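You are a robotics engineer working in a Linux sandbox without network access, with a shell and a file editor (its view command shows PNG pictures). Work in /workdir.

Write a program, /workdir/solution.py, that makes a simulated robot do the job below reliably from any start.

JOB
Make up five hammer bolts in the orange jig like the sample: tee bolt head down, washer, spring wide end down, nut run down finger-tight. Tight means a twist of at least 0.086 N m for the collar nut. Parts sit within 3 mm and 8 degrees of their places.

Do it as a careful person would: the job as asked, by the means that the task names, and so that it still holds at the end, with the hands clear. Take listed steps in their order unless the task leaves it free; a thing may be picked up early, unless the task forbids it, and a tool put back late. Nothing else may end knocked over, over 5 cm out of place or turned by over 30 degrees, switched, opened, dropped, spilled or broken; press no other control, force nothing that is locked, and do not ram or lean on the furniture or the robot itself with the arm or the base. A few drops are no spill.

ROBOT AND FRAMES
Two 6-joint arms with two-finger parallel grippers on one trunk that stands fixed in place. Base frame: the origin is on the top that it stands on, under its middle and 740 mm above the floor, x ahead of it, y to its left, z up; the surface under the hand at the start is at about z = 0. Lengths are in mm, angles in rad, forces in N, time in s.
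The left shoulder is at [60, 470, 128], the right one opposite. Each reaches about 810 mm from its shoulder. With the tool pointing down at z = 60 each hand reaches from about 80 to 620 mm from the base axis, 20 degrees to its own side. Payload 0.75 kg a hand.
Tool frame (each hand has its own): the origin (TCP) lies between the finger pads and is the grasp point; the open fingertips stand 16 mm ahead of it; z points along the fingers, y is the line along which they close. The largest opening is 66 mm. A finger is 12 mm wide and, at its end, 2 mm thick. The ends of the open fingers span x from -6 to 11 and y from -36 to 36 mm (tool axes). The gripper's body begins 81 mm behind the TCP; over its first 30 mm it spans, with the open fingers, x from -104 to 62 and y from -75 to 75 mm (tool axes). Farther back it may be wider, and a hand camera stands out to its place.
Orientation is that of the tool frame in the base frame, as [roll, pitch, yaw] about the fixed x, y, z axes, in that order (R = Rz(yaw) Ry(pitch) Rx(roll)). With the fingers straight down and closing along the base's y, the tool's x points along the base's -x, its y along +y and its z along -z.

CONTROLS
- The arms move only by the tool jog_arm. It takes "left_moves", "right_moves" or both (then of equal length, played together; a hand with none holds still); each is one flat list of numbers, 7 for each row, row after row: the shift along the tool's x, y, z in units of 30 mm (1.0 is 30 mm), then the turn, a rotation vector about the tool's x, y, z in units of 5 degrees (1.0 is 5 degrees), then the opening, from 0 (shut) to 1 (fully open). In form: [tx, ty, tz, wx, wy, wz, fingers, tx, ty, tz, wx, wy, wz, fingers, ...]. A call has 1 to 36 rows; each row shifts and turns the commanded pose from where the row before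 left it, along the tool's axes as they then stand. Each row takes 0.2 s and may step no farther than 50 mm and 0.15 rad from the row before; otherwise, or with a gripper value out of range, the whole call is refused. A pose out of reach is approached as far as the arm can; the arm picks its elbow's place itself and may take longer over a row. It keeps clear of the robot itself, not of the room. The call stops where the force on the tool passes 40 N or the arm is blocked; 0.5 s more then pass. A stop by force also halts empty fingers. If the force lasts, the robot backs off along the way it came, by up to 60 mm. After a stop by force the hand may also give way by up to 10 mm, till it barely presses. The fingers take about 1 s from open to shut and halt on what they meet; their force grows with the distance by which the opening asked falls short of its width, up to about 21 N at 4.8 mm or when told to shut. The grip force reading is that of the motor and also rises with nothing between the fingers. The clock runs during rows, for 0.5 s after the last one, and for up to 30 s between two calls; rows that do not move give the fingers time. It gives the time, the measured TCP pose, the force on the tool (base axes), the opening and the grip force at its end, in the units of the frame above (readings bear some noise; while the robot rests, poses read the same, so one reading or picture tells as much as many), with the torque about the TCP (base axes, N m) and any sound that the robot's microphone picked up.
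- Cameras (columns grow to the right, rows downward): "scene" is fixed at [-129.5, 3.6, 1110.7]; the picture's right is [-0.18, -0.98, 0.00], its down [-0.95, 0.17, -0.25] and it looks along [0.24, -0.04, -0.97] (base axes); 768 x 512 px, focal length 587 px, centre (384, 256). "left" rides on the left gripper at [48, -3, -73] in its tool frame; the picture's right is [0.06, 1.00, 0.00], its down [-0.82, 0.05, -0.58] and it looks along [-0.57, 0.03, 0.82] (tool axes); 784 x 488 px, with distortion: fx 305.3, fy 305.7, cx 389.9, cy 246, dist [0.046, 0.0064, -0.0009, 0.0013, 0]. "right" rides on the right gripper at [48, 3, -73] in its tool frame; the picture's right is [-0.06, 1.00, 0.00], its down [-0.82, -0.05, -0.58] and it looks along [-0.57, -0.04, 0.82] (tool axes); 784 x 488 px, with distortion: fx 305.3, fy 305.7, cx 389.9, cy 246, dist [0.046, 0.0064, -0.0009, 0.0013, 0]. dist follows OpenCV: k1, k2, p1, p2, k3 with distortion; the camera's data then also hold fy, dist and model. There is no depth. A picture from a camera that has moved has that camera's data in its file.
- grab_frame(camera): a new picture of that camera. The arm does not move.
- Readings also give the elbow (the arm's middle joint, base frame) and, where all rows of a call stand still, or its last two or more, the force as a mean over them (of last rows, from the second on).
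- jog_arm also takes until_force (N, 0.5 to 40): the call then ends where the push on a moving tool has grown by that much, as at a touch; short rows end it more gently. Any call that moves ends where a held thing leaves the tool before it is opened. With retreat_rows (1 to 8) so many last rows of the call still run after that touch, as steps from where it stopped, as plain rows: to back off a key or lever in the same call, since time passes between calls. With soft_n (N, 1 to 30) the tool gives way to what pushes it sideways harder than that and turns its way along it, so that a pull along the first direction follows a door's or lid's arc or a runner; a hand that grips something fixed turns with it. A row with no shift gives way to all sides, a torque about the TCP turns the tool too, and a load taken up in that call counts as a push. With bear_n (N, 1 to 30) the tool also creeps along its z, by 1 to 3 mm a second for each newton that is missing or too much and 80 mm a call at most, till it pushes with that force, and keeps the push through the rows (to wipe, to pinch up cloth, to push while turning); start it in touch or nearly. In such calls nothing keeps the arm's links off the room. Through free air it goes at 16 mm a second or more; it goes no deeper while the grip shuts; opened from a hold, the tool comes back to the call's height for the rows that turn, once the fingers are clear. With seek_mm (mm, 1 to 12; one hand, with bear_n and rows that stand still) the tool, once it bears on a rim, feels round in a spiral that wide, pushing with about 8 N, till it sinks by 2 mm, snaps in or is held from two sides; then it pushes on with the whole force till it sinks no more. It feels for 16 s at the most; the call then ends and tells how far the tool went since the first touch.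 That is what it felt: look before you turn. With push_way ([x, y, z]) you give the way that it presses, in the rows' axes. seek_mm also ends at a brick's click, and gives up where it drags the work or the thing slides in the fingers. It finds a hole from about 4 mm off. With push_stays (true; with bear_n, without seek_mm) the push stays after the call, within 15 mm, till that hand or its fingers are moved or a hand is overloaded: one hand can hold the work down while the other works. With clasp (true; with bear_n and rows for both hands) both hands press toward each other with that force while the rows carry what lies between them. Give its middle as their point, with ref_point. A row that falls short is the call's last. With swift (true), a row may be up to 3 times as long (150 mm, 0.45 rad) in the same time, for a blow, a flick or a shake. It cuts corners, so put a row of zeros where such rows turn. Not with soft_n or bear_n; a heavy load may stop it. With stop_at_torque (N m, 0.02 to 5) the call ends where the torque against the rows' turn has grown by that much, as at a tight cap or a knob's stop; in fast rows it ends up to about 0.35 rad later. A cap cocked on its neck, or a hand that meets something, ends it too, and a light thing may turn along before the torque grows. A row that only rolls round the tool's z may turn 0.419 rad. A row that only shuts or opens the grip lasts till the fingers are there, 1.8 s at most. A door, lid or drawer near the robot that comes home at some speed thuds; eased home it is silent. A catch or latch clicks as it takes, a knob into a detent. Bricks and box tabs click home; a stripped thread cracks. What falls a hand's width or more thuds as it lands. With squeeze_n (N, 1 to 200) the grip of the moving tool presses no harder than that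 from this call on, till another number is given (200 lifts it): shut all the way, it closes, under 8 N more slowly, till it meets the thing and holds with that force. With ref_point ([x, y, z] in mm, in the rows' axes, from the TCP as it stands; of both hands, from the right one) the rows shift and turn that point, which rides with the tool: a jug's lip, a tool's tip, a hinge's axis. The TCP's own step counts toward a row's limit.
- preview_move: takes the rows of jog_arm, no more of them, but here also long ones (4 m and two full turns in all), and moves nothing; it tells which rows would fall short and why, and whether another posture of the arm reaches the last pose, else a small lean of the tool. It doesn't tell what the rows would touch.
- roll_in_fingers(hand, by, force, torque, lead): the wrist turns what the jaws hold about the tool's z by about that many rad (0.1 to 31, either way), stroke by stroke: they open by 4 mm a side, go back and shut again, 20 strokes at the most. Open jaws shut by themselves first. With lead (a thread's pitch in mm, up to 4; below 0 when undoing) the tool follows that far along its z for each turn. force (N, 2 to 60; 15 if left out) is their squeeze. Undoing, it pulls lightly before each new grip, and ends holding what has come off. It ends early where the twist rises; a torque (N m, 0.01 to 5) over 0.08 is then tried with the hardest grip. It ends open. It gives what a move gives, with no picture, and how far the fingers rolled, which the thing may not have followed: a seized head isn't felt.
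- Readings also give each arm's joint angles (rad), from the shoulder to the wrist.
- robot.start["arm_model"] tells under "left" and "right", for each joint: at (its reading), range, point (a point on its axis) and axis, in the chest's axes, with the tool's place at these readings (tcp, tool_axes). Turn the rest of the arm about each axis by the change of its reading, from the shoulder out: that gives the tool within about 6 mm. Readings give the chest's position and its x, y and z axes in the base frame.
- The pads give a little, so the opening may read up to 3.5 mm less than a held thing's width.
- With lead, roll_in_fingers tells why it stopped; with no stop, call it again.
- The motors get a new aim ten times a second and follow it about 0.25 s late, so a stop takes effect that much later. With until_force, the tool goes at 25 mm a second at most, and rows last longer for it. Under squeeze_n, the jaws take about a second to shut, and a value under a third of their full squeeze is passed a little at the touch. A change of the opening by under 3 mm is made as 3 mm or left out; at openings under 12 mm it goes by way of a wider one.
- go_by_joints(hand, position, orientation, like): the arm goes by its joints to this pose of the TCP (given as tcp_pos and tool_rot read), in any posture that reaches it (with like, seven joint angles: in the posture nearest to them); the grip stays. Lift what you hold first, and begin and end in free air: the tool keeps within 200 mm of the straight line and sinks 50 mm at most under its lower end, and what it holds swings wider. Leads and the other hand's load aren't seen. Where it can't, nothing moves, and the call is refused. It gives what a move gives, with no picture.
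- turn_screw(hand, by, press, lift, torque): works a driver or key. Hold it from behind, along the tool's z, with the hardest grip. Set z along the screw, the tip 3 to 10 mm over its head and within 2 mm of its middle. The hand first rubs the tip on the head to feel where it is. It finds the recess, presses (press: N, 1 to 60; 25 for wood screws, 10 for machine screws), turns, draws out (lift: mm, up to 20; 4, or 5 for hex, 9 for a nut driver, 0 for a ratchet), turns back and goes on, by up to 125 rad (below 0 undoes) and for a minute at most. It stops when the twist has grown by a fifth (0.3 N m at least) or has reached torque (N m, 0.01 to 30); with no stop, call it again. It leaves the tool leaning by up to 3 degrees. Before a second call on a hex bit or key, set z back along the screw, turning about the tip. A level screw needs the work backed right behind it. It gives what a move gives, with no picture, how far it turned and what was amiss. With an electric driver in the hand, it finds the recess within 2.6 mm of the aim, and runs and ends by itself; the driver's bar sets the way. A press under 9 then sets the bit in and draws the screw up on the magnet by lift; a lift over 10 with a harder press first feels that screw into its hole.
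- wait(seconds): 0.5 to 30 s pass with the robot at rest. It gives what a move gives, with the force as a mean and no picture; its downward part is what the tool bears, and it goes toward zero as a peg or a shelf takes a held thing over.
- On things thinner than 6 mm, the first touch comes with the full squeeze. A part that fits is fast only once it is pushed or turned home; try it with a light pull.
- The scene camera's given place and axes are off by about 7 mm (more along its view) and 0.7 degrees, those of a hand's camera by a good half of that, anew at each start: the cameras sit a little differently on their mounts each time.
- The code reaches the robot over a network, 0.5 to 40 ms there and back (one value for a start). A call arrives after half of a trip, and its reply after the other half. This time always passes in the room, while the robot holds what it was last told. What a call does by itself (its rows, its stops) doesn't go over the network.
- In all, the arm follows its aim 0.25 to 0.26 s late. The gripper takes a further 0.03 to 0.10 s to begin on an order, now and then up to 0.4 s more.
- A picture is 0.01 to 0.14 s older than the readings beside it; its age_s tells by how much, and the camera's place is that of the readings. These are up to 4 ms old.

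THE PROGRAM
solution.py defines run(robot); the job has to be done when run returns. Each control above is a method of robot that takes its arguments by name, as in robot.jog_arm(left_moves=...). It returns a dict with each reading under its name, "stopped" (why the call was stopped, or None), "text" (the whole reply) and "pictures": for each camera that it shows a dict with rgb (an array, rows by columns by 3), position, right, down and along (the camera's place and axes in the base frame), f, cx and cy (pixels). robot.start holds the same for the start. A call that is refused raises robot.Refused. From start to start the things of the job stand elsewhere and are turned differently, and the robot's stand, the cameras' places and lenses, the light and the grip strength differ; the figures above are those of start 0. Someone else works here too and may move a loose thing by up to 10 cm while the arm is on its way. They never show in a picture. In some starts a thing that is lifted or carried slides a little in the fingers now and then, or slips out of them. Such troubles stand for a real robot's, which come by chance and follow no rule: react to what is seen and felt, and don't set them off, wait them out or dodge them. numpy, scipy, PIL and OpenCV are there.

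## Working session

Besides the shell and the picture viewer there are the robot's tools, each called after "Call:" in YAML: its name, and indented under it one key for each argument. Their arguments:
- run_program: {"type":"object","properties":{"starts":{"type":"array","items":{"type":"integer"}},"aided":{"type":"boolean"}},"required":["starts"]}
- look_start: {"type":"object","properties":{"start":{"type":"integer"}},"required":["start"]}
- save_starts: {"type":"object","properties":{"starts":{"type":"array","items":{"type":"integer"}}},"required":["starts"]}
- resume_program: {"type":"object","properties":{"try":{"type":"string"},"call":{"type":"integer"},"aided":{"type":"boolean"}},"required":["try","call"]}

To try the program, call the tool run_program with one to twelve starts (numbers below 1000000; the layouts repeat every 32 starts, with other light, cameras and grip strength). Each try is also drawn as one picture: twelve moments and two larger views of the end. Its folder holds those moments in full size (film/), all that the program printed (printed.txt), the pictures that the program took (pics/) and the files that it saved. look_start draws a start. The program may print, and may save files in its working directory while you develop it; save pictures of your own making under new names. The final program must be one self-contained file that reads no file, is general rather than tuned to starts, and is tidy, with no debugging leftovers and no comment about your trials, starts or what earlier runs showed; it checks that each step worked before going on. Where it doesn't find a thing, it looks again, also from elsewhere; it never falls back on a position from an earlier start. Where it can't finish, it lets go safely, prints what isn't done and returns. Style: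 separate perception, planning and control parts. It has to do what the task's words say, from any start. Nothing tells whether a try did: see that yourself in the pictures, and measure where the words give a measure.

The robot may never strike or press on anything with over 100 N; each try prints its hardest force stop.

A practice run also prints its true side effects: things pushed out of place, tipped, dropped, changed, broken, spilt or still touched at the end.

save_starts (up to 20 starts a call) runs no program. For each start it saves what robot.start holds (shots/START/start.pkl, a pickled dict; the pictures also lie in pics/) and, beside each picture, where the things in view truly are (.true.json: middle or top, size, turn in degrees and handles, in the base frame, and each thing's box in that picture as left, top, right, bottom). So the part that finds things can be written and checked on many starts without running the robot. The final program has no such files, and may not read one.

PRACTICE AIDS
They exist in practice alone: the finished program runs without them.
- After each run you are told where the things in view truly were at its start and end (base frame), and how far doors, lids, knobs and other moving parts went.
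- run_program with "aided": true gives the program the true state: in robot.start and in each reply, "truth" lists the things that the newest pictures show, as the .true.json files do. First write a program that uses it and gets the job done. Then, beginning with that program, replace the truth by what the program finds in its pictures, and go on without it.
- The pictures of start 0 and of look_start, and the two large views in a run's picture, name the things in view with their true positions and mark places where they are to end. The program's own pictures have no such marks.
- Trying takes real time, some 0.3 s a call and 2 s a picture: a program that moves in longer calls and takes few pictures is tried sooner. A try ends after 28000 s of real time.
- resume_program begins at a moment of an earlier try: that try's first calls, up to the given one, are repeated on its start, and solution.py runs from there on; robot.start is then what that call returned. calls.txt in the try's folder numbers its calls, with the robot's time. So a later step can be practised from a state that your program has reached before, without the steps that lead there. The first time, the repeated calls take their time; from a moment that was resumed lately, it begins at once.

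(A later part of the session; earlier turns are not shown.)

```bash
cd /workdir && cat src/a_geometry.py src/b_pictures.py src/c_landmarks.py
```

```text
import contextlib
import copy
import itertools
import re
from dataclasses import dataclass, field, replace
from functools import cached_property

import cv2
import numpy as np
from scipy import ndimage
from scipy.spatial.transform import Rotation

# =============================================================================
# Geometry
# =============================================================================

X, Y, Z = np.eye(3)
POINTING_DOWN = np.diag([-1.0, 1.0, -1.0])
DEGREE = np.pi / 180
POSE_STEPS = np.array([0.01] * 3 + [1e-4] * 3)


def turn(vector):
    return cv2.Rodrigues(np.array(vector, float))[0]


def turn_vector(rotation):
    return Rotation.from_matrix(rotation).as_rotvec()


def frame(position=(0, 0, 0), rotation=np.eye(3)):
    pose = np.eye(4)
    pose[:3, :3], pose[:3, 3] = rotation, position
    return pose


def frame_of_axes(position, axes):
    return frame(position, Rotation.from_matrix(np.transpose(axes)).as_matrix())


def inverse(pose):
    return frame(-pose[:3, 3] @ pose[:3, :3], pose[:3, :3].T)


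def carry(pose, points):
    return np.asarray(points, float) @ pose[:3, :3].T + pose[:3, 3]


def shifted(pose, shift):
    return frame(pose[:3, 3] + shift, pose[:3, :3])


def nudged(pose, step):
    """The pose shifted by step[:3] and turned about its own origin by step[3:]."""
    return frame(pose[:3, 3] + step[:3], turn(step[3:]) @ pose[:3, :3])


def difference(pose, other):
    """The step that nudges the other pose into this one."""
    return np.r_[pose[:3, 3] - other[:3, 3], turn_vector(pose[:3, :3] @ other[:3, :3].T)]


def length(vectors):
    return np.linalg.norm(vectors, axis=-1)


def unit(vectors):
    return vectors / np.maximum(length(vectors), 1e-9)[..., None]


def wrapped(angle, period=2 * np.pi):
    return (angle + period / 2) % period - period / 2


def bearing(vector):
    return np.arctan2(vector[1], vector[0])


def toward(angle):
    return np.array([np.cos(angle), np.sin(angle), 0.0])


def lattice(steps, dimensions):
    return np.array(list(itertools.product(steps, repeat=dimensions)))


def slopes(function, x, steps):
    """The value of a function and its Jacobian by finite differences."""
    value = function(x)
    return value, np.array([(function(x + d) - value) / d.sum() for d in np.diag(steps)]).T


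class Chain:
    """The kinematics of one arm as its motors read them, in the base frame."""

    MOVING = [0, 1, 3, 4, 5, 6]

    def __init__(self, description, chest):
        self.home = np.array(description["at"])[self.MOVING]
        self.limits = np.array(description["range"])[self.MOVING]
        self.points = np.array(description["point"])[self.MOVING] + chest
        self.axes = unit(np.array(description["axis"])[self.MOVING])
        self.tool = frame_of_axes(np.add(description["tcp"], chest), description["tool_axes"])
        self.shoulder = self.points[1]

    def forward(self, joints):
        """The tool's pose and its Jacobian."""
        pose, axes, points = np.eye(4), np.empty((6, 3)), np.empty((6, 3))
        for i, angle in enumerate(joints - self.home):
            axes[i], points[i] = pose[:3, :3] @ self.axes[i], carry(pose, self.points[i])
            rotation = turn(self.axes[i] * angle)
            pose = pose @ frame(self.points[i] - rotation @ self.points[i], rotation)
        pose = pose @ self.tool
        return pose, np.vstack([np.cross(axes, pose[:3, 3] - points).T, axes.T])

    def pose(self, joints):
        return self.forward(joints)[0]

    def elbow(self, joints):
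        point = self.points[2]
        for i in (1, 0):
            point = self.points[i] + turn(self.axes[i] * (joints[i] - self.home[i])) @ (point - self.points[i])
        return point

    def solve(self, pose, seed):
        """The joint angles near the seed that give the pose, or None."""
        joints = np.array(seed, float)
        for _ in range(30):
            reached, jacobian = self.forward(joints)
            step = np.linalg.lstsq(jacobian, difference(pose, reached), rcond=None)[0]
            joints += step * min(1.0, 0.5 / max(abs(step).max(), 1e-9))
            if abs(step).max() < 1e-5:
                return joints
        return None

    def sharpen(self, joints, pose):
        """Combines the rounded joint readings with the finer reading of the tool's pose."""
        reached, jacobian = self.forward(joints)
        weights = np.array([1 / 0.07] * 3 + [2000] * 3)
        system = np.vstack([jacobian * weights[:, None], np.eye(6) * 2000])
        wanted = np.r_[difference(pose, reached) * weights, np.zeros(6)]
        return joints + np.linalg.lstsq(system, wanted, rcond=None)[0]


# =============================================================================
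# Perception: pictures and edges
# =============================================================================

TABLE_COLOUR = np.array([0.77, 1.0, 0.89])


class View:
    """A picture with its lens and with the camera's pose in the frame of interest."""

    def __init__(self, picture, pose=None, gains=(1, 1, 1)):
        self.picture, self.rgb, self.gains = picture, picture["rgb"], np.float32(gains)
        self.size = np.array(self.rgb.shape[1::-1])
        self.focal = np.array([picture["f"], picture.get("fy", picture["f"])])
        self.centre = np.array([picture["cx"], picture["cy"]])
        self.distortion = np.array(picture.get("dist", np.zeros(5)), float)
        self.given = frame_of_axes(picture["position"], [picture[k] for k in ("right", "down", "along")])
        self.pose = self.given if pose is None else pose
        self.free = np.ones(self.rgb.shape[:2], bool)

    @property
    def eye(self):
        return self.pose[:3, 3]

    def seen_from(self, pose):
        """The same picture with another pose of the camera."""
        view = copy.copy(self)
        view.pose = pose
        return view

    def without(self, mask):
        """The same picture with these pixels blanked out."""
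        view = copy.copy(self)
        view.free, view.metal, view.near_metal = self.free & ~mask, self.metal * ~mask, self.near_metal * ~mask
        return view

    @cached_property
    def colour(self):
        """The balanced picture; the red of overexposed orange is made up from its green and blue."""
        red, green, blue = np.moveaxis(self.rgb * self.gains, 2, 0)
        clipped = (self.rgb[..., 0] > 248) & (green > 1.2 * blue)
        red = np.maximum(red, clipped * (green + 1.4 * (green - blue)))
        return cv2.GaussianBlur(np.dstack([red, green, blue]), (0, 0), 0.7)

    @cached_property
    def metal(self):
        """Per pixel, from 0 to 1: greyer, yellower or brighter than the table nearby, and not wood or orange."""
        green, warm, light = greenness(self.colour), warmth(self.colour), self.colour[..., 1]
        table = (green > 0.05) & (warm < 0.01) & self.free
        sums = (np.dstack([green, warm, light, table]) * table[..., None]).astype(np.float32)
        sums = cv2.GaussianBlur(cv2.resize(sums, None, fx=1 / 8, fy=1 / 8, interpolation=cv2.INTER_AREA), (0, 0), 4)
        sums = cv2.resize(sums, tuple(self.size.tolist())) + 0.02 * np.array([0.065, -0.04, np.median(light), 1])
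        table_green, table_warm, table_light = np.moveaxis(sums[..., :3] / sums[..., 3:], 2, 0)
        unlike = np.max([(0.85 - green / table_green) / 0.17, (warm - table_warm - 0.014) / 0.018,
                         (light / table_light - 1.25) / 0.2], axis=0)
        seam = widened(table, 2) & widened(warm > 0.13, 2)
        return (np.clip(np.minimum(unlike, (0.13 - warm) / 0.05), 0, 1) * self.free * ~seam).astype(np.float32)

    @cached_property
    def near_metal(self):
        return cv2.dilate(self.metal, np.ones((5, 5)))

    def project(self, points, pose=None):
        pose = self.pose if pose is None else pose
        seen = (np.asarray(points, float) - pose[:3, 3]) @ pose[:3, :3]
        depth = np.maximum(seen[..., 2], 0.3 * length(seen))
        x, y = seen[..., 0] / depth, seen[..., 1] / depth
        k1, k2, p1, p2, k3 = self.distortion
        r = x * x + y * y
        gain = 1 + r * (k1 + r * (k2 + r * k3))
        bent = [x * gain + 2 * p1 * x * y + p2 * (r + 2 * x * x),
                y * gain + 2 * p2 * x * y + p1 * (r + 2 * y * y)]
        return np.stack(bent, -1) * self.focal + self.centre

    def rays(self, pixels):
        flat = (np.array(pixels, float).reshape(-1, 1, 2) - self.centre) / self.focal
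        flat = cv2.undistortPoints(flat, np.eye(3), self.distortion).reshape(-1, 2)
        return np.c_[flat, np.ones(len(flat))] @ self.pose[:3, :3].T

    def on_level(self, pixels, height):
        """Where the rays through the pixels meet a level plane."""
        rays = self.rays(pixels)
        return self.eye + rays * ((height - self.eye[2]) / np.minimum(rays[:, 2], -1e-3))[:, None]

    def lookup(self, image, pixels):
        columns, rows = (np.clip(np.rint(pixels[..., i]), 0, self.size[i] - 1).astype(int) for i in (0, 1))
        return image[rows, columns]

    def shows(self, pixels, border=4):
        inside = ((pixels >= border) & (pixels < self.size - border)).all(-1)
        return inside & self.lookup(self.free, pixels)

    def sample(self, pixels):
        pixels = pixels.astype(np.float32)
        return cv2.remap(self.colour, pixels[..., 0], pixels[..., 1], cv2.INTER_LINEAR,
                         borderMode=cv2.BORDER_REPLICATE)

    def edge_field(self, blur):
        """Per pixel, the edge's strength (0 to 1) times the cosine and sine of twice its angle."""
        cache = self.__dict__.setdefault("fields", {})
        if blur not in cache:
            dx, dy = (cv2.Sobel(self.colour, cv2.CV_32F, *order) / 8 for order in ((1, 0), (0, 1)))
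            doubled = np.dstack([(dx * dx - dy * dy).sum(2), (2 * dx * dy).sum(2)])
            knee = 1.5 + 0.035 * cv2.blur(self.colour.mean(2), (9, 9))
            doubled /= (length(doubled) + knee * knee)[..., None]
            cache[blur] = cv2.GaussianBlur(doubled, (0, 0), blur)
        return cache[blur]

    def outline(self, points, tangents, pose=None):
        """The pixels of edge points and the edges' normals in the picture."""
        pixels = self.project(points, pose)
        along = unit(self.project(points + 0.1 * tangents, pose) - pixels)
        return pixels, np.stack([-along[..., 1], along[..., 0]], -1)

    def agreement(self, pixels, normals, blur):
        """For each point, how well the picture has an edge with that normal there."""
        found = self.lookup(self.edge_field(blur), pixels)
        nx, ny = normals[..., 0], normals[..., 1]
        return found[..., 0] * (nx * nx - ny * ny) + found[..., 1] * 2 * nx * ny

    def trace(self, pixels, normals, reach, judge):
        """Searches along each normal for the edge that the judge rates best.

        Returns the edges' pixels and which of them were found."""
        offsets = np.arange(-reach - 3, reach + 3.01, 0.5)
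        line = pixels[:, None] + normals[:, None] * offsets[:, None]
        aside = normals[:, None, ::-1] * [1, -1]
        profile = sum(self.sample(line + aside * k) for k in (-1, 0, 1)) / 3
        strength, weight = judge(profile, offsets / reach)
        peak = (strength >= np.roll(strength, 1, 1)) & (strength >= np.roll(strength, -1, 1))
        merit = strength * weight * peak * (abs(offsets) <= reach) * self.shows(line)
        best = np.clip(merit.argmax(1), 1, len(offsets) - 2)
        rows = np.arange(len(best))
        before, top, after = (strength[rows, best + k] for k in (-1, 0, 1))
        finer = np.clip(0.5 * (before - after) / np.minimum(before - 2 * top + after, -1e-6), -1, 1)
        return pixels + normals * (offsets[best] + 0.5 * finer)[:, None], merit[rows, best] > 0


def widened(mask, pixels):
    return cv2.dilate(mask.astype(np.uint8), np.ones((2 * pixels + 1,) * 2)) > 0


def white_balance(view):
    """The gains that give the table, which fills most of the picture, its usual green."""
    colours = view.rgb[view.free] + 1.0
    ratios = colours / colours[:, 1:2]
    return TABLE_COLOUR / np.median(ratios[ratios[:, 0] < 0.96], axis=0)


def rise(profile):
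    """The slope along profiles that are sampled every half pixel, per pixel."""
    return sum(np.roll(profile, -k, 1) - np.roll(profile, k, 1) for k in (1, 2)) / 3


def any_edge(profile, nearness):
    strength = length(rise(profile))
    return strength, (strength > 2.5) * np.exp(-nearness ** 2) / np.sqrt(strength + 5)


def redness(colour):
    return (colour[..., 0] - colour[..., 1]) / (colour.sum(-1) + 20)


def greenness(colour):
    return (colour[..., 1] - (colour[..., 0] + colour[..., 2]) / 2) / (colour.sum(-1) + 20)


def warmth(colour):
    return (colour[..., 0] - colour[..., 2]) / (colour.sum(-1) + 20)


def orange(colour):
    return (greenness(colour) < 0) & (warmth(colour) > 0.08)


def segment(start, end, count):
    """Edge points and their tangents along a straight piece."""
    start, end = np.array(start, float), np.array(end, float)
    shares = (np.arange(count) + 0.5) / count
    return start + np.outer(shares, end - start), np.tile(unit(end - start), (count, 1))


def circle(radius, height, count, start=0.0, end=2 * np.pi):
    angles = start + (np.arange(count) + 0.5) / count * (end - start)
    cos, sin = np.cos(angles), np.sin(angles)
    return np.c_[radius * cos, radius * sin, np.full(count, height)], np.c_[-sin, cos, 0 * cos]


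def joined(pieces):
    return tuple(np.concatenate(column) for column in zip(*pieces))


def fit_edges(misses, x, steps, spread, scale, rounds=4):
    """Robust Gauss-Newton on the misses (pixels), with a prior that holds x near zero.

    Returns x, the misses, and the information that they give on x."""
    prior = np.diag(1 / np.square(spread))
    for _ in range(rounds):
        miss, jacobian = slopes(misses, x, steps)
        weighted = jacobian.T / (1 + (miss / scale) ** 2) / (0.7 * scale) ** 2
        information = weighted @ jacobian
        x = x - np.linalg.solve(information + prior, weighted @ miss + prior @ x)
    return x, misses(x), information


# =============================================================================
# Perception: the jig, the fingers and the arms' true geometry
#
# The world frame lies on the table under the jig's middle, y along the jig.
# =============================================================================

JIG_HALF = np.array([28.2, 175.3])
JIG_TOP = 24.6
POCKET_HALF = np.array([6.5, 17.7])
POCKET_MOUTH = 22.4
POCKET_FLOOR = 14.0
POCKETS = np.outer(np.arange(-2, 3), 64 * Y)


def rectangle(middle, half, heights, spacing):
    """The sides at +x, +y, -x and -y, each at its own height, with outward normals."""
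    corners = np.array([[1, -1], [1, 1], [-1, 1], [-1, -1], [1, -1]]) * half + middle[:2]
    return joined(segment([*a, z], [*b, z], int(length(b - a) / spacing))
                  for a, b, z in zip(corners, corners[1:], heights))


def jig_rim(profile, nearness):
    strength = -rise(profile[..., 0] - profile[..., 1])
    return strength, (strength > 3) & np.roll(orange(profile), 6, 1) & np.roll(redness(profile) < -0.008, -6, 1)


def pocket_rim(profile, nearness):
    strength = rise(profile[..., 0])
    return strength, (strength > 3) & np.roll(orange(profile), 6, 1) & np.roll(orange(profile), -6, 1)


def orange_patch(view):
    """The pose and the length of the largest orange patch before the robot, or None."""
    mask = orange(view.colour) & view.free
    count, labels = cv2.connectedComponents(mask.astype(np.uint8))
    best, best_area = None, 2000
    for label in np.flatnonzero(np.bincount(labels.ravel(), minlength=count)[1:] > 150) + 1:
        points = view.on_level(np.argwhere(labels == label)[:, ::-1], 0.8 * JIG_TOP)[:, :2]
        corners = cv2.boxPoints(cv2.minAreaRect(points.astype(np.float32))).astype(float)
        across, along = sorted(np.diff(corners[:3], axis=0), key=length)
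        middle, area = corners.mean(0), length(across) * length(along)
        if area > best_area and length(across) < 100 and 0 < middle[0] < 650 and abs(middle[1]) < 450:
            heading = wrapped(bearing(along) - np.pi / 2, np.pi)
            best, best_area = (frame([*middle, 0], turn(heading * Z)), length(along)), area
    return best


def fit_jig(view, empty_pockets, reach):
    """The camera's pose by the jig's edges and the information on it, or None."""
    sides = np.r_[view.eye[:2], -view.eye[:2]] > np.tile(JIG_HALF, 2)
    rims = [(rectangle(np.zeros(3), JIG_HALF, np.where(sides, 0, JIG_TOP), 5.5), jig_rim)]
    if len(empty_pockets):
        pockets = joined(rectangle(p, POCKET_HALF, [POCKET_MOUTH] * 4, 3.2) for p in empty_pockets)
        rims.append((pockets, pocket_rim))
    step = np.zeros(6)
    for radius in [r for r in (45, 30, 20, 12, 6) if r <= reach] + [3, 3]:
        found = []
        for (points, tangents), judge in rims:
            pixels, normals = view.outline(points, tangents, nudged(view.pose, step))
            edges, seen = view.trace(pixels, normals, radius, judge)
            found.append((points[seen], edges[seen], normals[seen]))
        points, edges, normals = joined(found)
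        if len(points) < 25:
            return None
        step, miss, information = fit_edges(
            lambda x: ((view.project(points, nudged(view.pose, x)) - edges) * normals).sum(1),
            step, POSE_STEPS, [30] * 3 + [0.15] * 3, max(radius / 4, 0.5), rounds=5)
    return (nudged(view.pose, step), information) if np.median(abs(miss)) < 0.4 else None


def finger_corners(opening, side):
    """The outline of a finger in the tool frame: down the pad, across the tip and up the back."""
    pad = opening / 2
    return np.array([[-10.9, pad + 0.9, -32], [-2.4, pad + 0.9, 17.9], [7.9, pad + 0.9, 17.8],
                     [9.6, pad + 0.8, 14], [16.1, pad + 12.2, -16]]) * [1, side, 1]


def finger_edges(opening):
    """The fingers' edges, running so that their normals in the picture point outward."""
    pieces = []
    for side in (-1, 1):
        corners = finger_corners(opening, side)
        pieces += [segment(*corners[i:i + 2][::-side], count) for i, count in ((0, 30), (1, 8), (3, 24))]
    return joined(pieces)


def past_fingers(view, camera, opening):
    """The part of a hand camera's picture that the fingers leave free."""
    fingers = np.zeros(view.rgb.shape[:2], np.uint8)
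    for side in (-1, 1):
        corners = finger_corners(opening, side)
        outline = view.project(np.vstack([corners[0] + 0.5 * (corners[0] - corners[1]), corners]), camera)
        knee = view.project(corners[4] + 0.7 * (corners[4] - corners[3]), camera)
        far = view.centre[0] + side * 3000
        polygon = np.vstack([outline, knee, [far, knee[1] - 60], [far, 3000]])
        cv2.fillPoly(fingers, [np.rint(polygon).astype(np.int32)], 1)
    return ~widened(fingers, 3)


def fit_fingers(view, camera, opening):
    """The camera's pose in the tool frame by the fingers' edges and the information on it, or None."""
    view = View(view.picture, gains=view.gains)
    points, tangents = finger_edges(opening)
    shifts = lattice(np.arange(-11.0, 12), 3)
    pixels, normals = view.project(points - shifts[:, None], camera), view.outline(points, tangents, camera)[1]
    table = np.clip(greenness(view.colour) / 0.05, 0, 1)
    contrast = view.lookup(table, pixels + 4 * normals) - view.lookup(table, pixels - 4 * normals)
    camera = shifted(camera, shifts[(view.agreement(pixels, normals, 3) + contrast).mean(1).argmax()])
    step = np.zeros(6)
    for radius in (6, 3, 3):
        pixels, normals = view.outline(points, tangents, nudged(camera, step))
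        edges, seen = view.trace(pixels, normals, radius, any_edge)
        step, miss, information = fit_edges(
            lambda x: ((view.project(points, nudged(camera, x)) - edges) * normals).sum(1)[seen],
            step, POSE_STEPS, [5] * 3 + [0.3 * DEGREE] * 3, max(radius / 4, 0.5))
    good = seen.mean() > 0.5 and np.median(abs(miss)) < 0.6
    return (nudged(camera, step), information) if good else None


def cross_matrix(vector):
    return np.cross(np.eye(3), vector)


class Calibration:
    """Where an arm's tool and camera truly are for given joint readings.

    The unknowns are the pose of the arm's foot, the zero of each joint beyond
    the first, and the camera's seat on the hand."""

    SPREAD = np.r_[40, 40, 1.5, np.array([0.35, 0.35, 4, 0.8, 0.8, 3.5, 3.5, 3.5]) * DEGREE,
                   3.5, 3.5, 3.5, [0.22 * DEGREE] * 3]
    JIG_NOISE = np.array([0.2] * 3 + [0.06 * DEGREE] * 3)
    FINGER_NOISE = np.array([0.3] * 3 + [0.15 * DEGREE] * 3)

    def __init__(self, chain, seat):
        self.chain, self.given_seat = chain, seat
        self.foot = frame(chain.shoulder * [1, 1, 0])
        self.anchor(np.eye(4))

    def anchor(self, jig):
        """Starts afresh from a rough pose of the jig in the base frame."""
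        self.given_foot = inverse(jig) @ self.foot
        self.values = np.zeros(len(self.SPREAD))
        self.covariance = np.diag(self.SPREAD ** 2)
        self.sightings = []

    @property
    def base(self):
        return nudged(self.given_foot, self.values[:6]) @ inverse(self.foot)

    @property
    def zeros(self):
        return np.r_[0, self.values[6:11]]

    @property
    def seat(self):
        return nudged(self.given_seat, self.values[11:])

    @property
    def shoulder(self):
        return carry(self.base, self.chain.shoulder)

    def tool(self, joints):
        return self.base @ self.chain.pose(joints + self.zeros)

    def joints_for(self, pose, seed):
        joints = self.chain.solve(inverse(self.base) @ pose, seed + self.zeros)
        return None if joints is None else joints - self.zeros

    def camera(self, joints):
        """The camera's pose and its Jacobian; in the tool frame if there are no joints."""
        if joints is None:
            return self.seat, np.eye(6, len(self.SPREAD), 11)
        base = self.base
        tool, by_joints = self.chain.forward(joints + self.zeros)
        tool = base @ tool
        camera = tool @ self.seat
        by_foot, by_tool = np.eye(6), np.eye(6)
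        by_foot[:3, 3:] = -cross_matrix(camera[:3, 3] - carry(base, self.foot[:3, 3]))
        by_tool[:3, 3:] = -cross_matrix(camera[:3, 3] - tool[:3, 3])
        by_joints = by_tool @ np.kron(np.eye(2), base[:3, :3]) @ by_joints
        return camera, np.hstack([by_foot, by_joints[:, 1:], np.kron(np.eye(2), tool[:3, :3])])

    def doubt(self, joints, point):
        """How many millimetres a world point may lie from where the camera is thought to see it."""
        camera, jacobian = self.camera(joints)
        jacobian = jacobian[:3] - cross_matrix(point - camera[:3, 3]) @ jacobian[3:]
        return np.sqrt(np.trace(jacobian @ self.covariance @ jacobian.T))

    def add(self, joints, pose, information):
        """Takes in a measured pose of the camera, in the tool frame if there are no joints."""
        noise = np.diag((self.FINGER_NOISE if joints is None else self.JIG_NOISE) ** 2)
        self.sightings.append((joints, pose, information @ np.linalg.inv(np.eye(6) + noise @ information)))
        for _ in range(3):
            self.improve(wary=len(self.sightings) >= 12)

    def reseat(self, fits):
        """Replaces what is known from the fingers by those of these fits that agree with each other."""
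        usual = np.median([pose[:3, 3] for pose, _ in fits], axis=0)
        self.sightings = [sighting for sighting in self.sightings if sighting[0] is not None]
        for fit in sorted(fits, key=lambda fit: length(fit[0][:3, 3] - usual))[:3]:
            self.add(None, *fit)

    def improve(self, wary):
        """One Gauss-Newton step; a wary one discounts the sightings that fit badly."""
        system, pull = np.diag(self.SPREAD ** -2.0), -self.values / self.SPREAD ** 2
        for joints, pose, weight in self.sightings:
            camera, jacobian = self.camera(joints)
            miss = difference(pose, camera)
            weight = weight / (1 + wary * miss @ weight @ miss / 40)
            system += jacobian.T @ weight @ jacobian
            pull += jacobian.T @ weight @ miss
        self.covariance = np.linalg.inv(system)
        self.values = self.values + self.covariance @ pull
```

```bash
cd /workdir && cat src/d_shapes.py src/d_tfixtures.py
```

```text
# =============================================================================
# Perception: the shapes of the parts
#
# A part's frame lies in the middle of its underside, z along its axis.
# =============================================================================

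EDGE_SPACING = 2.0
FINE_BITS = 4


def ring(radius, height):
    return circle(radius, height, int(2 * np.pi * radius / EDGE_SPACING))


def line(start, end):
    return segment(start, end, max(1, round(length(np.subtract(end, start)) / EDGE_SPACING)))


class Prism:
    """A convex piece of a part, with an outline that runs counter-clockwise."""

    def __init__(self, outline, low, high):
        self.low, self.high = low, high
        self.outline = np.array(outline, float)
        sides = unit(np.roll(self.outline, -1, 0) - self.outline)
        outward = np.c_[sides[:, 1], -sides[:, 0], np.zeros(len(sides))]
        self.normals = np.vstack([outward, Z, -Z])
        self.offsets = np.r_[(outward[:, :2] * self.outline).sum(1), high, -low]
        self.sharp = self.outline[(sides * np.roll(sides, 1, 0)).sum(1) < 0.7]
        self.corners = np.vstack([np.c_[self.outline, np.full(len(sides), z)] for z in (low, high)])

    @cached_property
    def fixed_edges(self):
        rims = [line([*a, z], [*b, z]) for z in (self.low, self.high)
                for a, b in zip(self.outline, np.roll(self.outline, -1, 0))]
        return joined(rims + [line([*a, self.low], [*a, self.high]) for a in self.sharp])

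    def edges(self, eye):
        return self.fixed_edges

    def hides(self, points, eye):
        room = self.offsets - 0.1 - points @ self.normals.T
        rate = (eye - points) @ self.normals.T + 1e-9
        enters = np.where(rate < 0, room / rate, 0).max(1)
        leaves = np.where(rate > 0, room / rate, 1).min(1)
        return np.maximum(enters, 0) < leaves


class Cylinder(Prism):
    def __init__(self, radius, low, high):
        super().__init__(circle(radius, 0, 20)[0][:, :2], low, high)
        self.radius = radius

    @cached_property
    def fixed_edges(self):
        return joined(ring(self.radius, z) for z in (self.low, self.high))

    def edges(self, eye):
        half = np.arccos(min(1.0, self.radius / max(length(eye[:2]), 1e-6)))
        feet = [self.radius * toward(bearing(eye) + angle) for angle in (half, -half)]
        return joined([self.fixed_edges] + [line(p + self.low * Z, p + self.high * Z) for p in feet])


class Solid:
    """A part made of convex pieces, with marks such as the rims of a bore."""

    def __init__(self, pieces, marks, hole=None):
        self.pieces, self.marks, self.hole = pieces, joined(marks), hole
        self.corners = np.vstack([piece.corners for piece in pieces])

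    def edges(self, eye):
        points, tangents = joined([piece.edges(eye) for piece in self.pieces] + [self.marks])
        seen = ~np.any([piece.hides(points, eye) for piece in self.pieces], axis=0)
        return points[seen], tangents[seen]

    def paint(self, canvas, project):
        for piece in self.pieces:
            cv2.fillConvexPoly(canvas, cv2.convexHull(project(piece.corners)), 1, shift=FINE_BITS)
        if self.hole is not None:
            cv2.fillPoly(canvas, [project(self.hole)], 0, shift=FINE_BITS)


class Coil:
    """A conical spring whose wire lies flat for half a turn at either end."""

    def __init__(self, wide, narrow, height, wire, turns):
        self.wire = wire
        wound = np.linspace(0, turns, int(24 * turns))
        radii, angles = np.linspace(wide, narrow, len(wound)), 2 * np.pi * wound
        heights = np.interp(wound, [0.5, turns - 0.5], [wire, height - wire])
        self.points = np.c_[radii * np.cos(angles), radii * np.sin(angles), heights]
        self.tangents = unit(np.gradient(self.points, axis=0))
        self.corners = np.vstack([circle(wide + wire, 0, 20)[0], circle(narrow + wire, height, 20)[0]])
        self.pieces = [self]

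    def edges(self, eye):
        aside = self.wire * unit(np.cross(self.tangents, eye - self.points))
        return np.vstack([self.points + aside, self.points - aside]), np.vstack([self.tangents] * 2)

    def paint(self, canvas, project):
        scale = length(np.ptp(project(self.corners), axis=0)) / 2 ** FINE_BITS / 50
        cv2.polylines(canvas, [project(self.points)], False, 1, max(1, round(2.2 * self.wire * scale)), shift=FINE_BITS)


class TeeHead(Prism):
    """A bolt's head, rounded at two corners. From above its flanks mirror the ground and don't show."""

    def __init__(self, half_length, half_width, rounding, height):
        arc = circle(rounding, 0, 5, -np.pi / 2, 0)[0][:, :2] + [half_length - rounding, rounding - half_width]
        half = np.vstack([arc, [half_length, half_width]])
        super().__init__(np.vstack([half, -half]), 0, height)

    def edges(self, eye):
        points, tangents = self.fixed_edges
        shown = points[:, 2] > (self.high - 0.1 if unit(eye)[2] > 0.5 else -1)
        return points[shown], tangents[shown]


@dataclass(frozen=True, eq=False)
class Kind:
    """A kind of part.

    rests: the tilts of its axis at which it can lie still, upright first.
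    period: the turn about its axis after which it looks the same, 0 if it is round.
    rights_from: a tilt from which it falls back on its underside.
    seat: the height of its underside in the finished hammer bolt.
    grips: its width and the heights on its axis where it can be gripped, upright and otherwise.
    bite: how far the fingertips reach past such a height."""

    name: str
    shape: object
    height: float
    rests: tuple
    period: float
    rights_from: float
    seat: float
    grips: tuple
    bite: float

    def resting(self, tilt, heading, place):
        """Its pose when it rests so tilted, with its middle over a place on a support."""
        rotation = turn(heading * Z) @ turn(tilt * X)
        middle = rotation @ (self.height / 2 * Z)
        lowest = (self.shape.corners @ rotation[2]).min()
        return frame(place - [middle[0], middle[1], lowest], rotation)


BOLT = Kind("bolt", Solid([TeeHead(17, 6, 5, 10), Cylinder(5.75, 10, 51.6)], [ring(4.9, 52)]),
            height=52, rests=(0, 90 * DEGREE), period=np.pi, rights_from=4 * DEGREE,
            seat=POCKET_FLOOR, grips=((12, 43), (12, 40, 22)), bite=9)
WASHER = Kind("washer", Solid([Cylinder(17.9, 0, 4)], [ring(8.45, 4)], hole=ring(8.45, 4)[0]),
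              height=4, rests=(0,), period=0, rights_from=45 * DEGREE,
              seat=JIG_TOP, grips=((36, 2), (36, 2)), bite=5)
SPRING = Kind("spring", Coil(15.1, 10.8, 24, 0.95, 4.75),
              height=24, rests=(0, 99 * DEGREE, np.pi), period=2 * np.pi, rights_from=28 * DEGREE,
              seat=JIG_TOP + 4, grips=((30, 9), (30, 9)), bite=3)
HEXAGON = [10.3 * toward(corner * np.pi / 3)[:2] for corner in range(6)]
NUT = Kind("nut", Solid([Cylinder(12.9, 0, 3.2), Prism(HEXAGON, 3.2, 12.6)], [ring(5.45, 12.6), ring(5.45, 0)]),
           height=13, rests=(0, 110 * DEGREE, np.pi), period=np.pi / 3, rights_from=35 * DEGREE,
           seat=JIG_TOP + 28, grips=((18, 8), (26, 2.5)), bite=3.5)
KINDS = (BOLT, WASHER, SPRING, NUT)


@dataclass(eq=False)
class Part:
    kind: Kind
    pose: np.ndarray
    score: float = 0.0
    imprint: object = None
    tumbled: bool = False

    def at(self, pose):
        return replace(self, pose=pose)

    @property
    def middle(self):
        return carry(self.pose, self.kind.height / 2 * Z)

    @property
    def tilt(self):
        return np.arccos(np.clip(self.pose[2, 2], -1, 1))

    @property
    def upright(self):
        return self.tilt < 0.15

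    @property
    def lying(self):
        return 0.15 <= self.tilt < np.pi - 0.15

    @property
    def grips(self):
        return self.kind.grips[0 if self.upright else 1][1:]

    @property
    def width(self):
        return self.kind.grips[0 if self.upright else 1][0]

    @property
    def slack(self):
        """How much wider than the part the fingers open; less where it has tumbled, maybe into a corner."""
        return 10.0 if self.tumbled else 16.0

    @property
    def floor(self):
        return carry(self.pose, self.kind.shape.corners)[:, 2].min()


# =============================================================================
# Perception: the racks and the sample's stand
# =============================================================================

FACES = np.vstack([circle(1, 0, 16, -np.pi / 16, 31 * np.pi / 16)[0], Z])
RACK_PLATE, RACK_PEG, RACK_TOP = 6.0, 18.0, 26.0
STAND_DEPTH, SAMPLE_TOP, CARD_TOP = 63.0, 73.0, 121.0


def block(points, grow=0.0):
    """An obstacle that stands on the table: its extent along each of the FACES."""
    return (np.asarray(points) @ FACES.T).max(0) + grow


def post(place, radius, top):
    return block(ring(radius, top)[0] + place * [1, 1, 0])


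def blocks_of(part):
    return [block(carry(part.pose, piece.corners)) for piece in part.kind.shape.pieces]


def outside(obstacle, points):
    """How far points lie beside an obstacle's footprint; negative within it."""
    return (np.asarray(points) @ FACES[:-1].T - obstacle[:-1]).max(-1)


@dataclass
class Fixtures:
    """The wooden racks, and the stand with the sample and its card, as obstacles."""

    racks: list = field(default_factory=list)
    stands: list = field(default_factory=list)
    jig: np.ndarray = field(default_factory=lambda: block(rectangle(0 * Z, JIG_HALF, [JIG_TOP] * 4, 2)[0]))

    def supports(self, kind, place):
        """The heights on which a part of this kind can rest near the place."""
        heights, within = [], False
        on_rack = [RACK_PLATE, RACK_PEG] if kind is WASHER else [RACK_PLATE]
        for obstacle, tops in [(self.jig, [JIG_TOP])] + [(rack, on_rack) for rack in self.racks]:
            beside = outside(obstacle, place)
            heights += tops if beside < 5 else []
            within |= beside < -20
        return heights + ([] if within else [0.0])

    def holds_sample(self, place):
        return any(outside(stand, place) < 4 for stand in self.stands)


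def sample_stand(footprint):
    """The obstacles of the stand and of the card along its far side, or None if the plate is not that narrow."""
    corners = np.c_[cv2.boxPoints(cv2.minAreaRect(footprint[:, :2].astype(np.float32))), np.zeros(4)]
    across, along = sorted(np.diff(corners[:3], axis=0), key=length)
    if length(across) > 1.6 * STAND_DEPTH or length(along) < 2.5 * STAND_DEPTH or abs(corners[:, 1].mean()) > 450:
        return None
    back = unit(across) * np.sign(across[0])
    front = corners[np.argsort(corners @ back)[:2]]
    rear = front + STAND_DEPTH * back
    return [block(np.vstack([front, rear]) + SAMPLE_TOP * Z), block(rear + (CARD_TOP - 7) * Z, 7)]


def find_fixtures(views):
    """Finds the wooden plates: the racks, and the narrow stand that bears the sample."""
    grid = np.stack(np.meshgrid(np.arange(-400, 450, 4.0), np.arange(-660, 660, 4.0), [0]), -1)[:, :, 0]
    votes = np.zeros(grid.shape[:2], int)
    for view in views:
        pixels = view.project(grid + RACK_PLATE * Z)
        colours = view.lookup(view.colour, pixels)
        votes += view.shows(pixels) * (1 * (warmth(colours) > 0.14) - (redness(colours) < -0.02))
    fixtures = Fixtures()
    mask = (votes > 0) & (outside(fixtures.jig, grid) > 12)
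    count, labels = cv2.connectedComponents(cv2.morphologyEx(mask.astype(np.uint8), cv2.MORPH_OPEN, np.ones((2, 2))))
    for label in np.flatnonzero(np.bincount(labels.ravel(), minlength=count)[1:] > 200) + 1:
        footprint = grid[labels == label]
        if stand := sample_stand(footprint):
            fixtures.stands += stand
        else:
            fixtures.racks.append(block(footprint + RACK_TOP * Z))
    return fixtures
```

```bash
cd /workdir && cat src/d_zparts.py
```

```text
# =============================================================================
# Perception: finding the parts
# =============================================================================

FAINT, DISCERNIBLE, CLEAR, SURE = 0.2, 0.27, 0.36, 0.5
RESTING = (4, 4, 0.3, 0.01, 0.01, 0.25)
TUMBLED = (4, 4, 4, 0.25, 0.25, 0.25)
GRIPPED = (1.5, 0.3, 1, 0.005, 0.04, 0.03)
SEATED = (3, 3, 0.03, 0.002, 0.002, 0.1)
SEATED_WELL = (1.5, 1.5, 0.1, 0.005, 0.005, 0.2)
STACKED = (3, 3, 1.5, 0.03, 0.03, 0.2)
THREADED = (0.7, 0.7, 3, 0.02, 0.02, 0.2)
SEEN_IN_STACK = {BOLT: 0.25, WASHER: 0.25, SPRING: 0.08, NUT: 0.35}


def edges_at(view, shape, pose):
    """The points and tangents, in the world, of the edges that a shape at this pose turns to the camera."""
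    points, tangents = shape.edges(carry(inverse(pose), view.eye))
    return carry(pose, points), tangents @ pose[:3, :3].T


def edge_merits(view, points, tangents, shifts, blur):
    """For each shift (pixels), how well the edges lie on those of metal in the picture."""
    pixels, normals = view.outline(points, tangents)
    moved = pixels + shifts[:, None]
    merits = view.agreement(moved, normals, blur) * view.lookup(view.near_metal, moved) - 0.15
    return (merits * view.shows(moved)).mean(1)


def match(view, shape, pose, reach):
    """Slides the shape's edges over the picture by up to so many pixels.

    Returns the merit of the best place and the pose that is shifted there, level."""
    points, tangents = edges_at(view, shape, pose)
    step = max(2, round(reach / 7))
    shifts = lattice(np.arange(-(reach // step), reach // step + 1) * step, 2)
    merits, middle = edge_merits(view, points, tangents, shifts, 0.75 * step), points.mean(0)
    best = view.on_level(view.project(middle) + shifts[merits.argmax()], middle[2])[0]
    return merits.max(), shifted(pose, best - middle)


def edge_support(view, shape, pose):
    """How well the shape's edges agree with the picture, and the share of them that is in sight."""
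    pixels, normals = view.outline(*edges_at(view, shape, pose))
    shown = view.shows(pixels)
    agreement = view.agreement(pixels, normals, 0.6) * view.lookup(view.near_metal, pixels)
    return max(0.0, agreement[shown].sum()) / max(shown.sum(), 1), shown.mean()


def overlap(view, shape, pose):
    """How well the shape's silhouette coincides with the metal round it, from 0 to 1."""
    outline = view.project(carry(pose, shape.corners))
    border = max(2, round(5 * view.focal[0] / length(pose[:3, 3] - view.eye)))
    low = np.clip(outline.min(0).astype(int) - border, 0, view.size - 1)
    high = np.clip(outline.max(0).astype(int) + border + 1, low + 1, view.size)
    window = np.s_[low[1]:high[1], low[0]:high[0]]
    canvas = np.zeros(view.free[window].shape, np.uint8)
    shape.paint(canvas, lambda points: np.int32((view.project(carry(pose, points)) - low) * 2 ** FINE_BITS))
    inside, metal = canvas * view.free[window], view.metal[window]
    return (inside * metal).sum() / (np.maximum(inside, metal).sum() + 1)


def likeness(view, shape, pose):
    agreement, shown = edge_support(view, shape, pose)
    return np.sqrt(agreement) * overlap(view, shape, pose) * min(1.0, shown / 0.75)


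def fit_shape(views, shape, pose, spread, radii=(4, 2.5, 2)):
    """The pose near the given one that puts the shape's edges on those of the pictures."""
    step = np.zeros(6)
    for radius in radii:
        now, traces = nudged(pose, step), []
        for view in views:
            points, tangents = shape.edges(carry(inverse(now), view.eye))
            pixels, normals = view.outline(carry(now, points), tangents @ now[:3, :3].T)
            edges, seen = view.trace(pixels, normals, radius, any_edge)
            seen &= view.agreement(edges, normals, 0.6) > 0.2
            traces.append((view, points[seen], edges[seen], normals[seen]))

        def misses(x):
            return np.concatenate([((view.project(carry(nudged(pose, x), points)) - edges) * normals).sum(1)
                                   for view, points, edges, normals in traces])

        step = fit_edges(misses, step, POSE_STEPS, spread, max(radius / 3, 0.8), rounds=2)[0]
    return nudged(pose, step)


def spots(view):
    """The pixels where a patch of metal of about a part's size lies."""
    scale = view.focal[0] / view.eye[2]
    edgy = cv2.dilate(length(view.edge_field(0.6)), np.ones((int(6 * scale) + 1,) * 2)) > 0.5
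    metal = cv2.morphologyEx(view.metal, cv2.MORPH_OPEN, np.ones((2, 2))) * edgy
    density = cv2.GaussianBlur(metal, (0, 0), 11 * scale) - 0.7 * cv2.blur(view.metal, (int(70 * scale),) * 2)
    peaks = (density == cv2.dilate(density, np.ones((int(28 * scale),) * 2))) & (density > 0.12)
    peaks = np.argwhere(peaks)[:, ::-1].astype(float)
    return peaks[view.shows(peaks, 10)]


def headings(kind, tilt):
    """The headings worth trying for a part that rests at this tilt."""
    if 0 < tilt < np.pi:
        return np.arange(16) * np.pi / 8
    count = {BOLT: 8, WASHER: 1, SPRING: 8, NUT: 3}[kind]
    return np.arange(count) / count * kind.period


def fitted(views, kind, pose, spread=RESTING):
    pose = fit_shape(views, kind.shape, pose, spread)
    return Part(kind, pose, likeness(views[-1], kind.shape, pose))


def refined(view, part):
    """A part fitted anew to a very close picture, and rated by its edges alone."""
    shape = part.kind.shape
    pose = fit_shape([view], shape, part.pose, RESTING)
    if part.kind in (BOLT, NUT) and part.upright:
        spins = [pose @ frame(rotation=turn(spin * DEGREE * Z)) for spin in range(-16, 17, 2)]
        pose = fit_shape([view], shape, max(spins, key=lambda pose: edge_support(view, shape, pose)), RESTING, (2.5, 2))
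    return replace(part, pose=pose, score=edge_support(view, shape, pose)[0])


def identify(view, pixel, fixtures, reach=13.0):
    """The parts, of any kind and however they rest, that best explain the picture near the pixel."""
    tries = []
    for kind in KINDS:
        for tilt in kind.rests:
            middle = Part(kind, kind.resting(tilt, 0, 0 * Z)).middle[2]
            for height in fixtures.supports(kind, view.on_level(pixel, middle + RACK_PLATE)[0]):
                place = view.on_level(pixel, middle + height)[0] - middle * Z
                pixels = int(reach * view.focal[0] / (view.eye[2] - middle))
                found = [match(view, kind.shape, kind.resting(tilt, heading, place), pixels)
                         for heading in headings(kind, tilt)]
                found.sort(key=lambda item: -item[0])
                tries += [Part(kind, pose, likeness(view, kind.shape, pose)) for _, pose in found[:2]]
    tries.sort(key=lambda part: -part.score)
    return sorted((fitted([view], part.kind, part.pose) for part in tries[:7]), key=merit, reverse=True)


def confirmed(views, part):
    """The part as fitted to, and rated by, all the pictures that have it in plain sight."""
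    shape = part.kind.shape
    views = [view for view in views if length((part.middle - view.eye)[:2]) < 1.2 * view.eye[2]
             and view.shows(view.project(carry(part.pose, shape.corners))).mean() > 0.8]
    if len(views) < 2:
        return Part(part.kind, part.pose, 0.85 * part.score)
    pose = fit_shape(views, shape, part.pose, RESTING, (3, 2))
    scores = sorted(likeness(view, shape, fit_shape([view], shape, pose, (1, 1, 0.1, 0.01, 0.01, 0.01), (2,)))
                    for view in views)
    return Part(part.kind, pose, np.mean(scores[-max(2, len(scores) - 1):]))


def merit(part):
    """The score, less for a part that does not stand as such parts mostly do."""
    return part.score * (1.0 if part.tilt < 0.3 else 0.85)


def covers(part, view, pixel):
    outline = cv2.convexHull(view.project(carry(part.pose, part.kind.shape.corners)).astype(np.float32))
    return cv2.pointPolygonTest(outline, tuple(pixel), True) > -2


def find_parts(views, fixtures, allowed, known=()):
    """The loose parts, besides the known ones, that the pictures show at allowed places, the surest first."""
    found = []
    for view in views:
        for pixel in spots(view):
            place = view.on_level(pixel, 12)[0]
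            if (not allowed(place) or length((place - view.eye)[:2]) > 1.1 * view.eye[2]
                    or any(covers(part, view, pixel) for part in [*known, *(p for p in found if p.score > SURE)])):
                continue
            tries = [part for part in identify(view, pixel, fixtures) if part.score > FAINT]
            found += sorted((confirmed(views, part) for part in tries[:5]), key=merit)[-1:]
    parts = []
    for part in sorted(found, key=merit, reverse=True):
        if part.score > FAINT and all(length((part.middle - other.middle)[:2]) > 22 for other in [*known, *parts]):
            parts.append(part)
    return parts


def blanked(view, parts):
    """The picture without these parts."""
    canvas = np.zeros(view.free.shape, np.uint8)
    for part in parts:
        for piece in part.kind.shape.pieces:
            cv2.fillConvexPoly(canvas, cv2.convexHull(np.int32(view.project(carry(part.pose, piece.corners)))), 1)
    return view.without(widened(canvas, 4))


def heaps(views, middle, half, step):
    """The places round the middle where the pictures agree on a lump of metal, each with its density."""
    grid = np.stack(np.meshgrid(*[np.arange(-h, h, step) for h in half], np.arange(2, 42, step)), -1)
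    grid, votes = grid + middle * [1, 1, 0], 0
    for view in views:
        pixels = view.project(grid)
        steep = length((grid - view.eye)[..., :2]) < 1.2 * view.eye[2]
        votes = votes + steep * view.shows(pixels) * (view.lookup(cv2.blur(view.metal, (3, 3)), pixels) - 0.55)
    filled = votes > 0.5
    slabs = 1.0 * ndimage.maximum_filter1d(filled, int(12 / step))
    close, wide = (ndimage.gaussian_filter(slabs, (blur / step, blur / step, 0), mode="nearest") for blur in (9, 35))
    density, points = (close - wide).max(2), grid[filled]
    peaks = (density == ndimage.maximum_filter(density, int(40 / step))) & (density > 0.15) & (wide.max(2) < 0.3)
    return [(points[length((points - peak)[:, :2]) < 32].mean(0), value)
            for peak, value in zip(grid[peaks][:, 0], density[peaks])]


def attitudes(kind):
    """Rotations that come near to every way in which a part of this kind can lie."""
    pace = 0.22 if kind is BOLT else 0.3
    for tilt in np.arange(0, (np.pi / 2 if kind is WASHER else np.pi) + 0.1, pace):
        for heading in np.linspace(0, 2 * np.pi, 1 + int(2 * np.pi * abs(np.sin(tilt)) / pace), endpoint=False):
            for spin in headings(kind, 0)[::1 if kind is NUT else 2]:
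                yield turn(heading * Z) @ turn(tilt * X) @ turn(spin * Z)


def find_tumbled(views, kind, place):
    """The part of this kind, lying in any way at the place, that best explains the pictures."""
    shape, shifts, tries = kind.shape, lattice(np.arange(-7.5, 8, 3), 3), []
    moves = [view.project(place + shifts) - view.project(place) for view in views]
    for rotation in attitudes(kind):
        pose = frame(place - rotation @ shape.edges(1000 * X)[0].mean(0), rotation)
        merits = sum(edge_merits(view, *edges_at(view, shape, pose), move, 2.5) for view, move in zip(views, moves))
        tries.append((merits.max(), shifted(pose, shifts[merits.argmax()])))
    tries.sort(key=lambda item: -item[0])
    poses = [fit_shape(views, shape, pose, TUMBLED, (7, 5, 3, 2, 2)) for _, pose in tries[:12]]
    parts = [Part(kind, pose, np.mean(sorted(likeness(view, shape, pose) for view in views)[-2:]), tumbled=True)
             for pose in poses]
    return max(parts, key=lambda part: part.score * (part.floor > -4))


class Imprint:
    """The edges that a part shows in one close picture, set back onto its shape."""

    def __init__(self, view, part):
        view = view.seen_from(inverse(part.pose) @ view.pose)
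        canvas = np.zeros(view.free.shape, np.uint8)
        part.kind.shape.paint(canvas, lambda points: np.int32(view.project(points) * 2 ** FINE_BITS))
        ridges = cv2.Canny(np.uint8(view.colour.clip(0, 255)), 25, 50, L2gradient=True) > 0
        pixels = np.argwhere(ridges & view.free & (cv2.dilate(canvas, np.ones((5, 5))) > 0))[::2, ::-1]
        known = part.kind.shape.edges(view.eye)[0]
        depths = length(known - view.eye)[length(pixels[:, None] - view.project(known)).argmin(1)]
        doubled = view.lookup(view.edge_field(0.6), pixels)
        angles = np.arctan2(doubled[:, 1], doubled[:, 0]) / 2
        self.points = view.eye + unit(view.rays(pixels)) * depths[:, None]
        self.tangents = np.c_[-np.sin(angles), np.cos(angles)] @ view.pose[:3, :2].T

    def edges(self, eye):
        return self.points, self.tangents

    def support(self, view, pose, blur):
        pixels, normals = view.outline(carry(pose, self.points), self.tangents @ pose[:3, :3].T)
        shown = view.shows(pixels)
        return view.agreement(pixels, normals, blur)[shown].sum() / max(shown.sum(), 0.7 * len(shown))


def find_again(view, part, others, spread):
    """A part by its imprint: near its last pose, or near one of the others if that fits clearly better."""
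    others = sorted(others, key=lambda pose: -part.imprint.support(view, pose, 1.5))
    poses = [fit_shape([view], part.imprint, pose, spread) for pose in [part.pose] + others[:4]]
    scores = np.array([part.imprint.support(view, pose, 0.6) for pose in poses])
    best = np.argmax(scores * [1.1, 1, 1, 1, 1])
    return replace(part, pose=poses[best], score=scores[best])


def find_held(view, held):
    """The held part in the tool frame, allowing for a slide or a swivel between the pads."""
    pivot = frame([PAD_MIDDLE, 0, FINGERTIP - held.kind.bite])
    slides = [z * Z for z in range(-4, 14)] + [x * X + z * Z for x in (-6, -4, -2, 2, 4, 6) for z in (0, 4)]
    slips = [nudged(pivot, np.r_[slide, swivel * Y]) @ inverse(pivot) @ held.pose
             for slide, swivel in itertools.product(slides, np.arange(-5, 6) * 5 * DEGREE)]
    return find_again(view.seen_from(inverse(view.tool) @ view.pose), held, slips, GRIPPED)


def find_seated(view, part, pocket):
    """A part that has just been let go, supposing that it has come to rest in its seat."""
    seated = frame(pocket + part.kind.seat * Z, turn(np.cross(part.pose[:3, 2], Z)) @ part.pose[:3, :3])
    others = [shifted(seated, shift) for shift in lattice(range(-4, 5), 2) @ [X, Y]]
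    return find_again(view, part.at(seated), others, SEATED)


def find_nut(view, pocket, height):
    """The nut on the pocket's bolt, at about that height, in a picture from between the fingers."""
    tries = [match(view, NUT.shape, frame(pocket + height * Z, turn(spin * Z)), 6) for spin in headings(NUT, 0)]
    return max((fitted([view], NUT, pose, STACKED) for _, pose in tries), key=lambda part: part.score)


def sideways(view, kind, pocket, nut):
    """How far the washer or the spring under a nut lies off the pocket's axis, along the fingers' closing line."""
    screens = [Cylinder(13.5, nut.pose[2, 3], 80), Cylinder(10 if kind is WASHER else 6.5, 0, 80)]
    shifts = lattice(np.arange(-4, 4.1, 0.4), 2) @ [X, Y]
    merits = []
    for spin in headings(kind, 0):
        pose = frame(pocket + kind.seat * Z, turn(spin * Z))
        points, tangents = edges_at(view, kind.shape, pose)
        seen = ~np.any([screen.hides(points - pocket, view.eye - pocket) for screen in screens], axis=0)
        pixels, normals = view.project(points[seen] + shifts[:, None]), view.outline(points[seen], tangents[seen])[1]
        merits.append((view.agreement(pixels, normals, 0.8) * view.shows(pixels)).mean(1))
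    return shifts[np.max(merits, axis=0).argmax()] @ view.tool[:3, 1]


def read_stack(view, pocket):
    """The parts that a pocket holds, from the bolt up, in a picture from the side."""
    stack = []
    for kind in KINDS:
        def support(pose):
            return edge_support(view, kind.shape, pose)[0]

        heights = kind.seat + np.arange(0, 13 if kind is NUT else 1, 2.0)
        spins = [np.pi / 2] if kind is BOLT else headings(kind, 0)
        poses = sorted((frame(pocket + z * Z, turn(spin * Z)) for z in heights for spin in spins), key=support)
        pose = max((fit_shape([view], kind.shape, pose, THREADED if kind is NUT else SEATED_WELL)
                    for pose in poses[-4:]), key=support)
        stack.append(Part(kind, pose, support(pose)))
    note("stacked", *[p.score for p in stack], stack[-1].pose[2, 3] - NUT.seat)
    return stack[:max([i + 1 for i, part in enumerate(stack) if part.score > SEEN_IN_STACK[part.kind]] + [0])]
```

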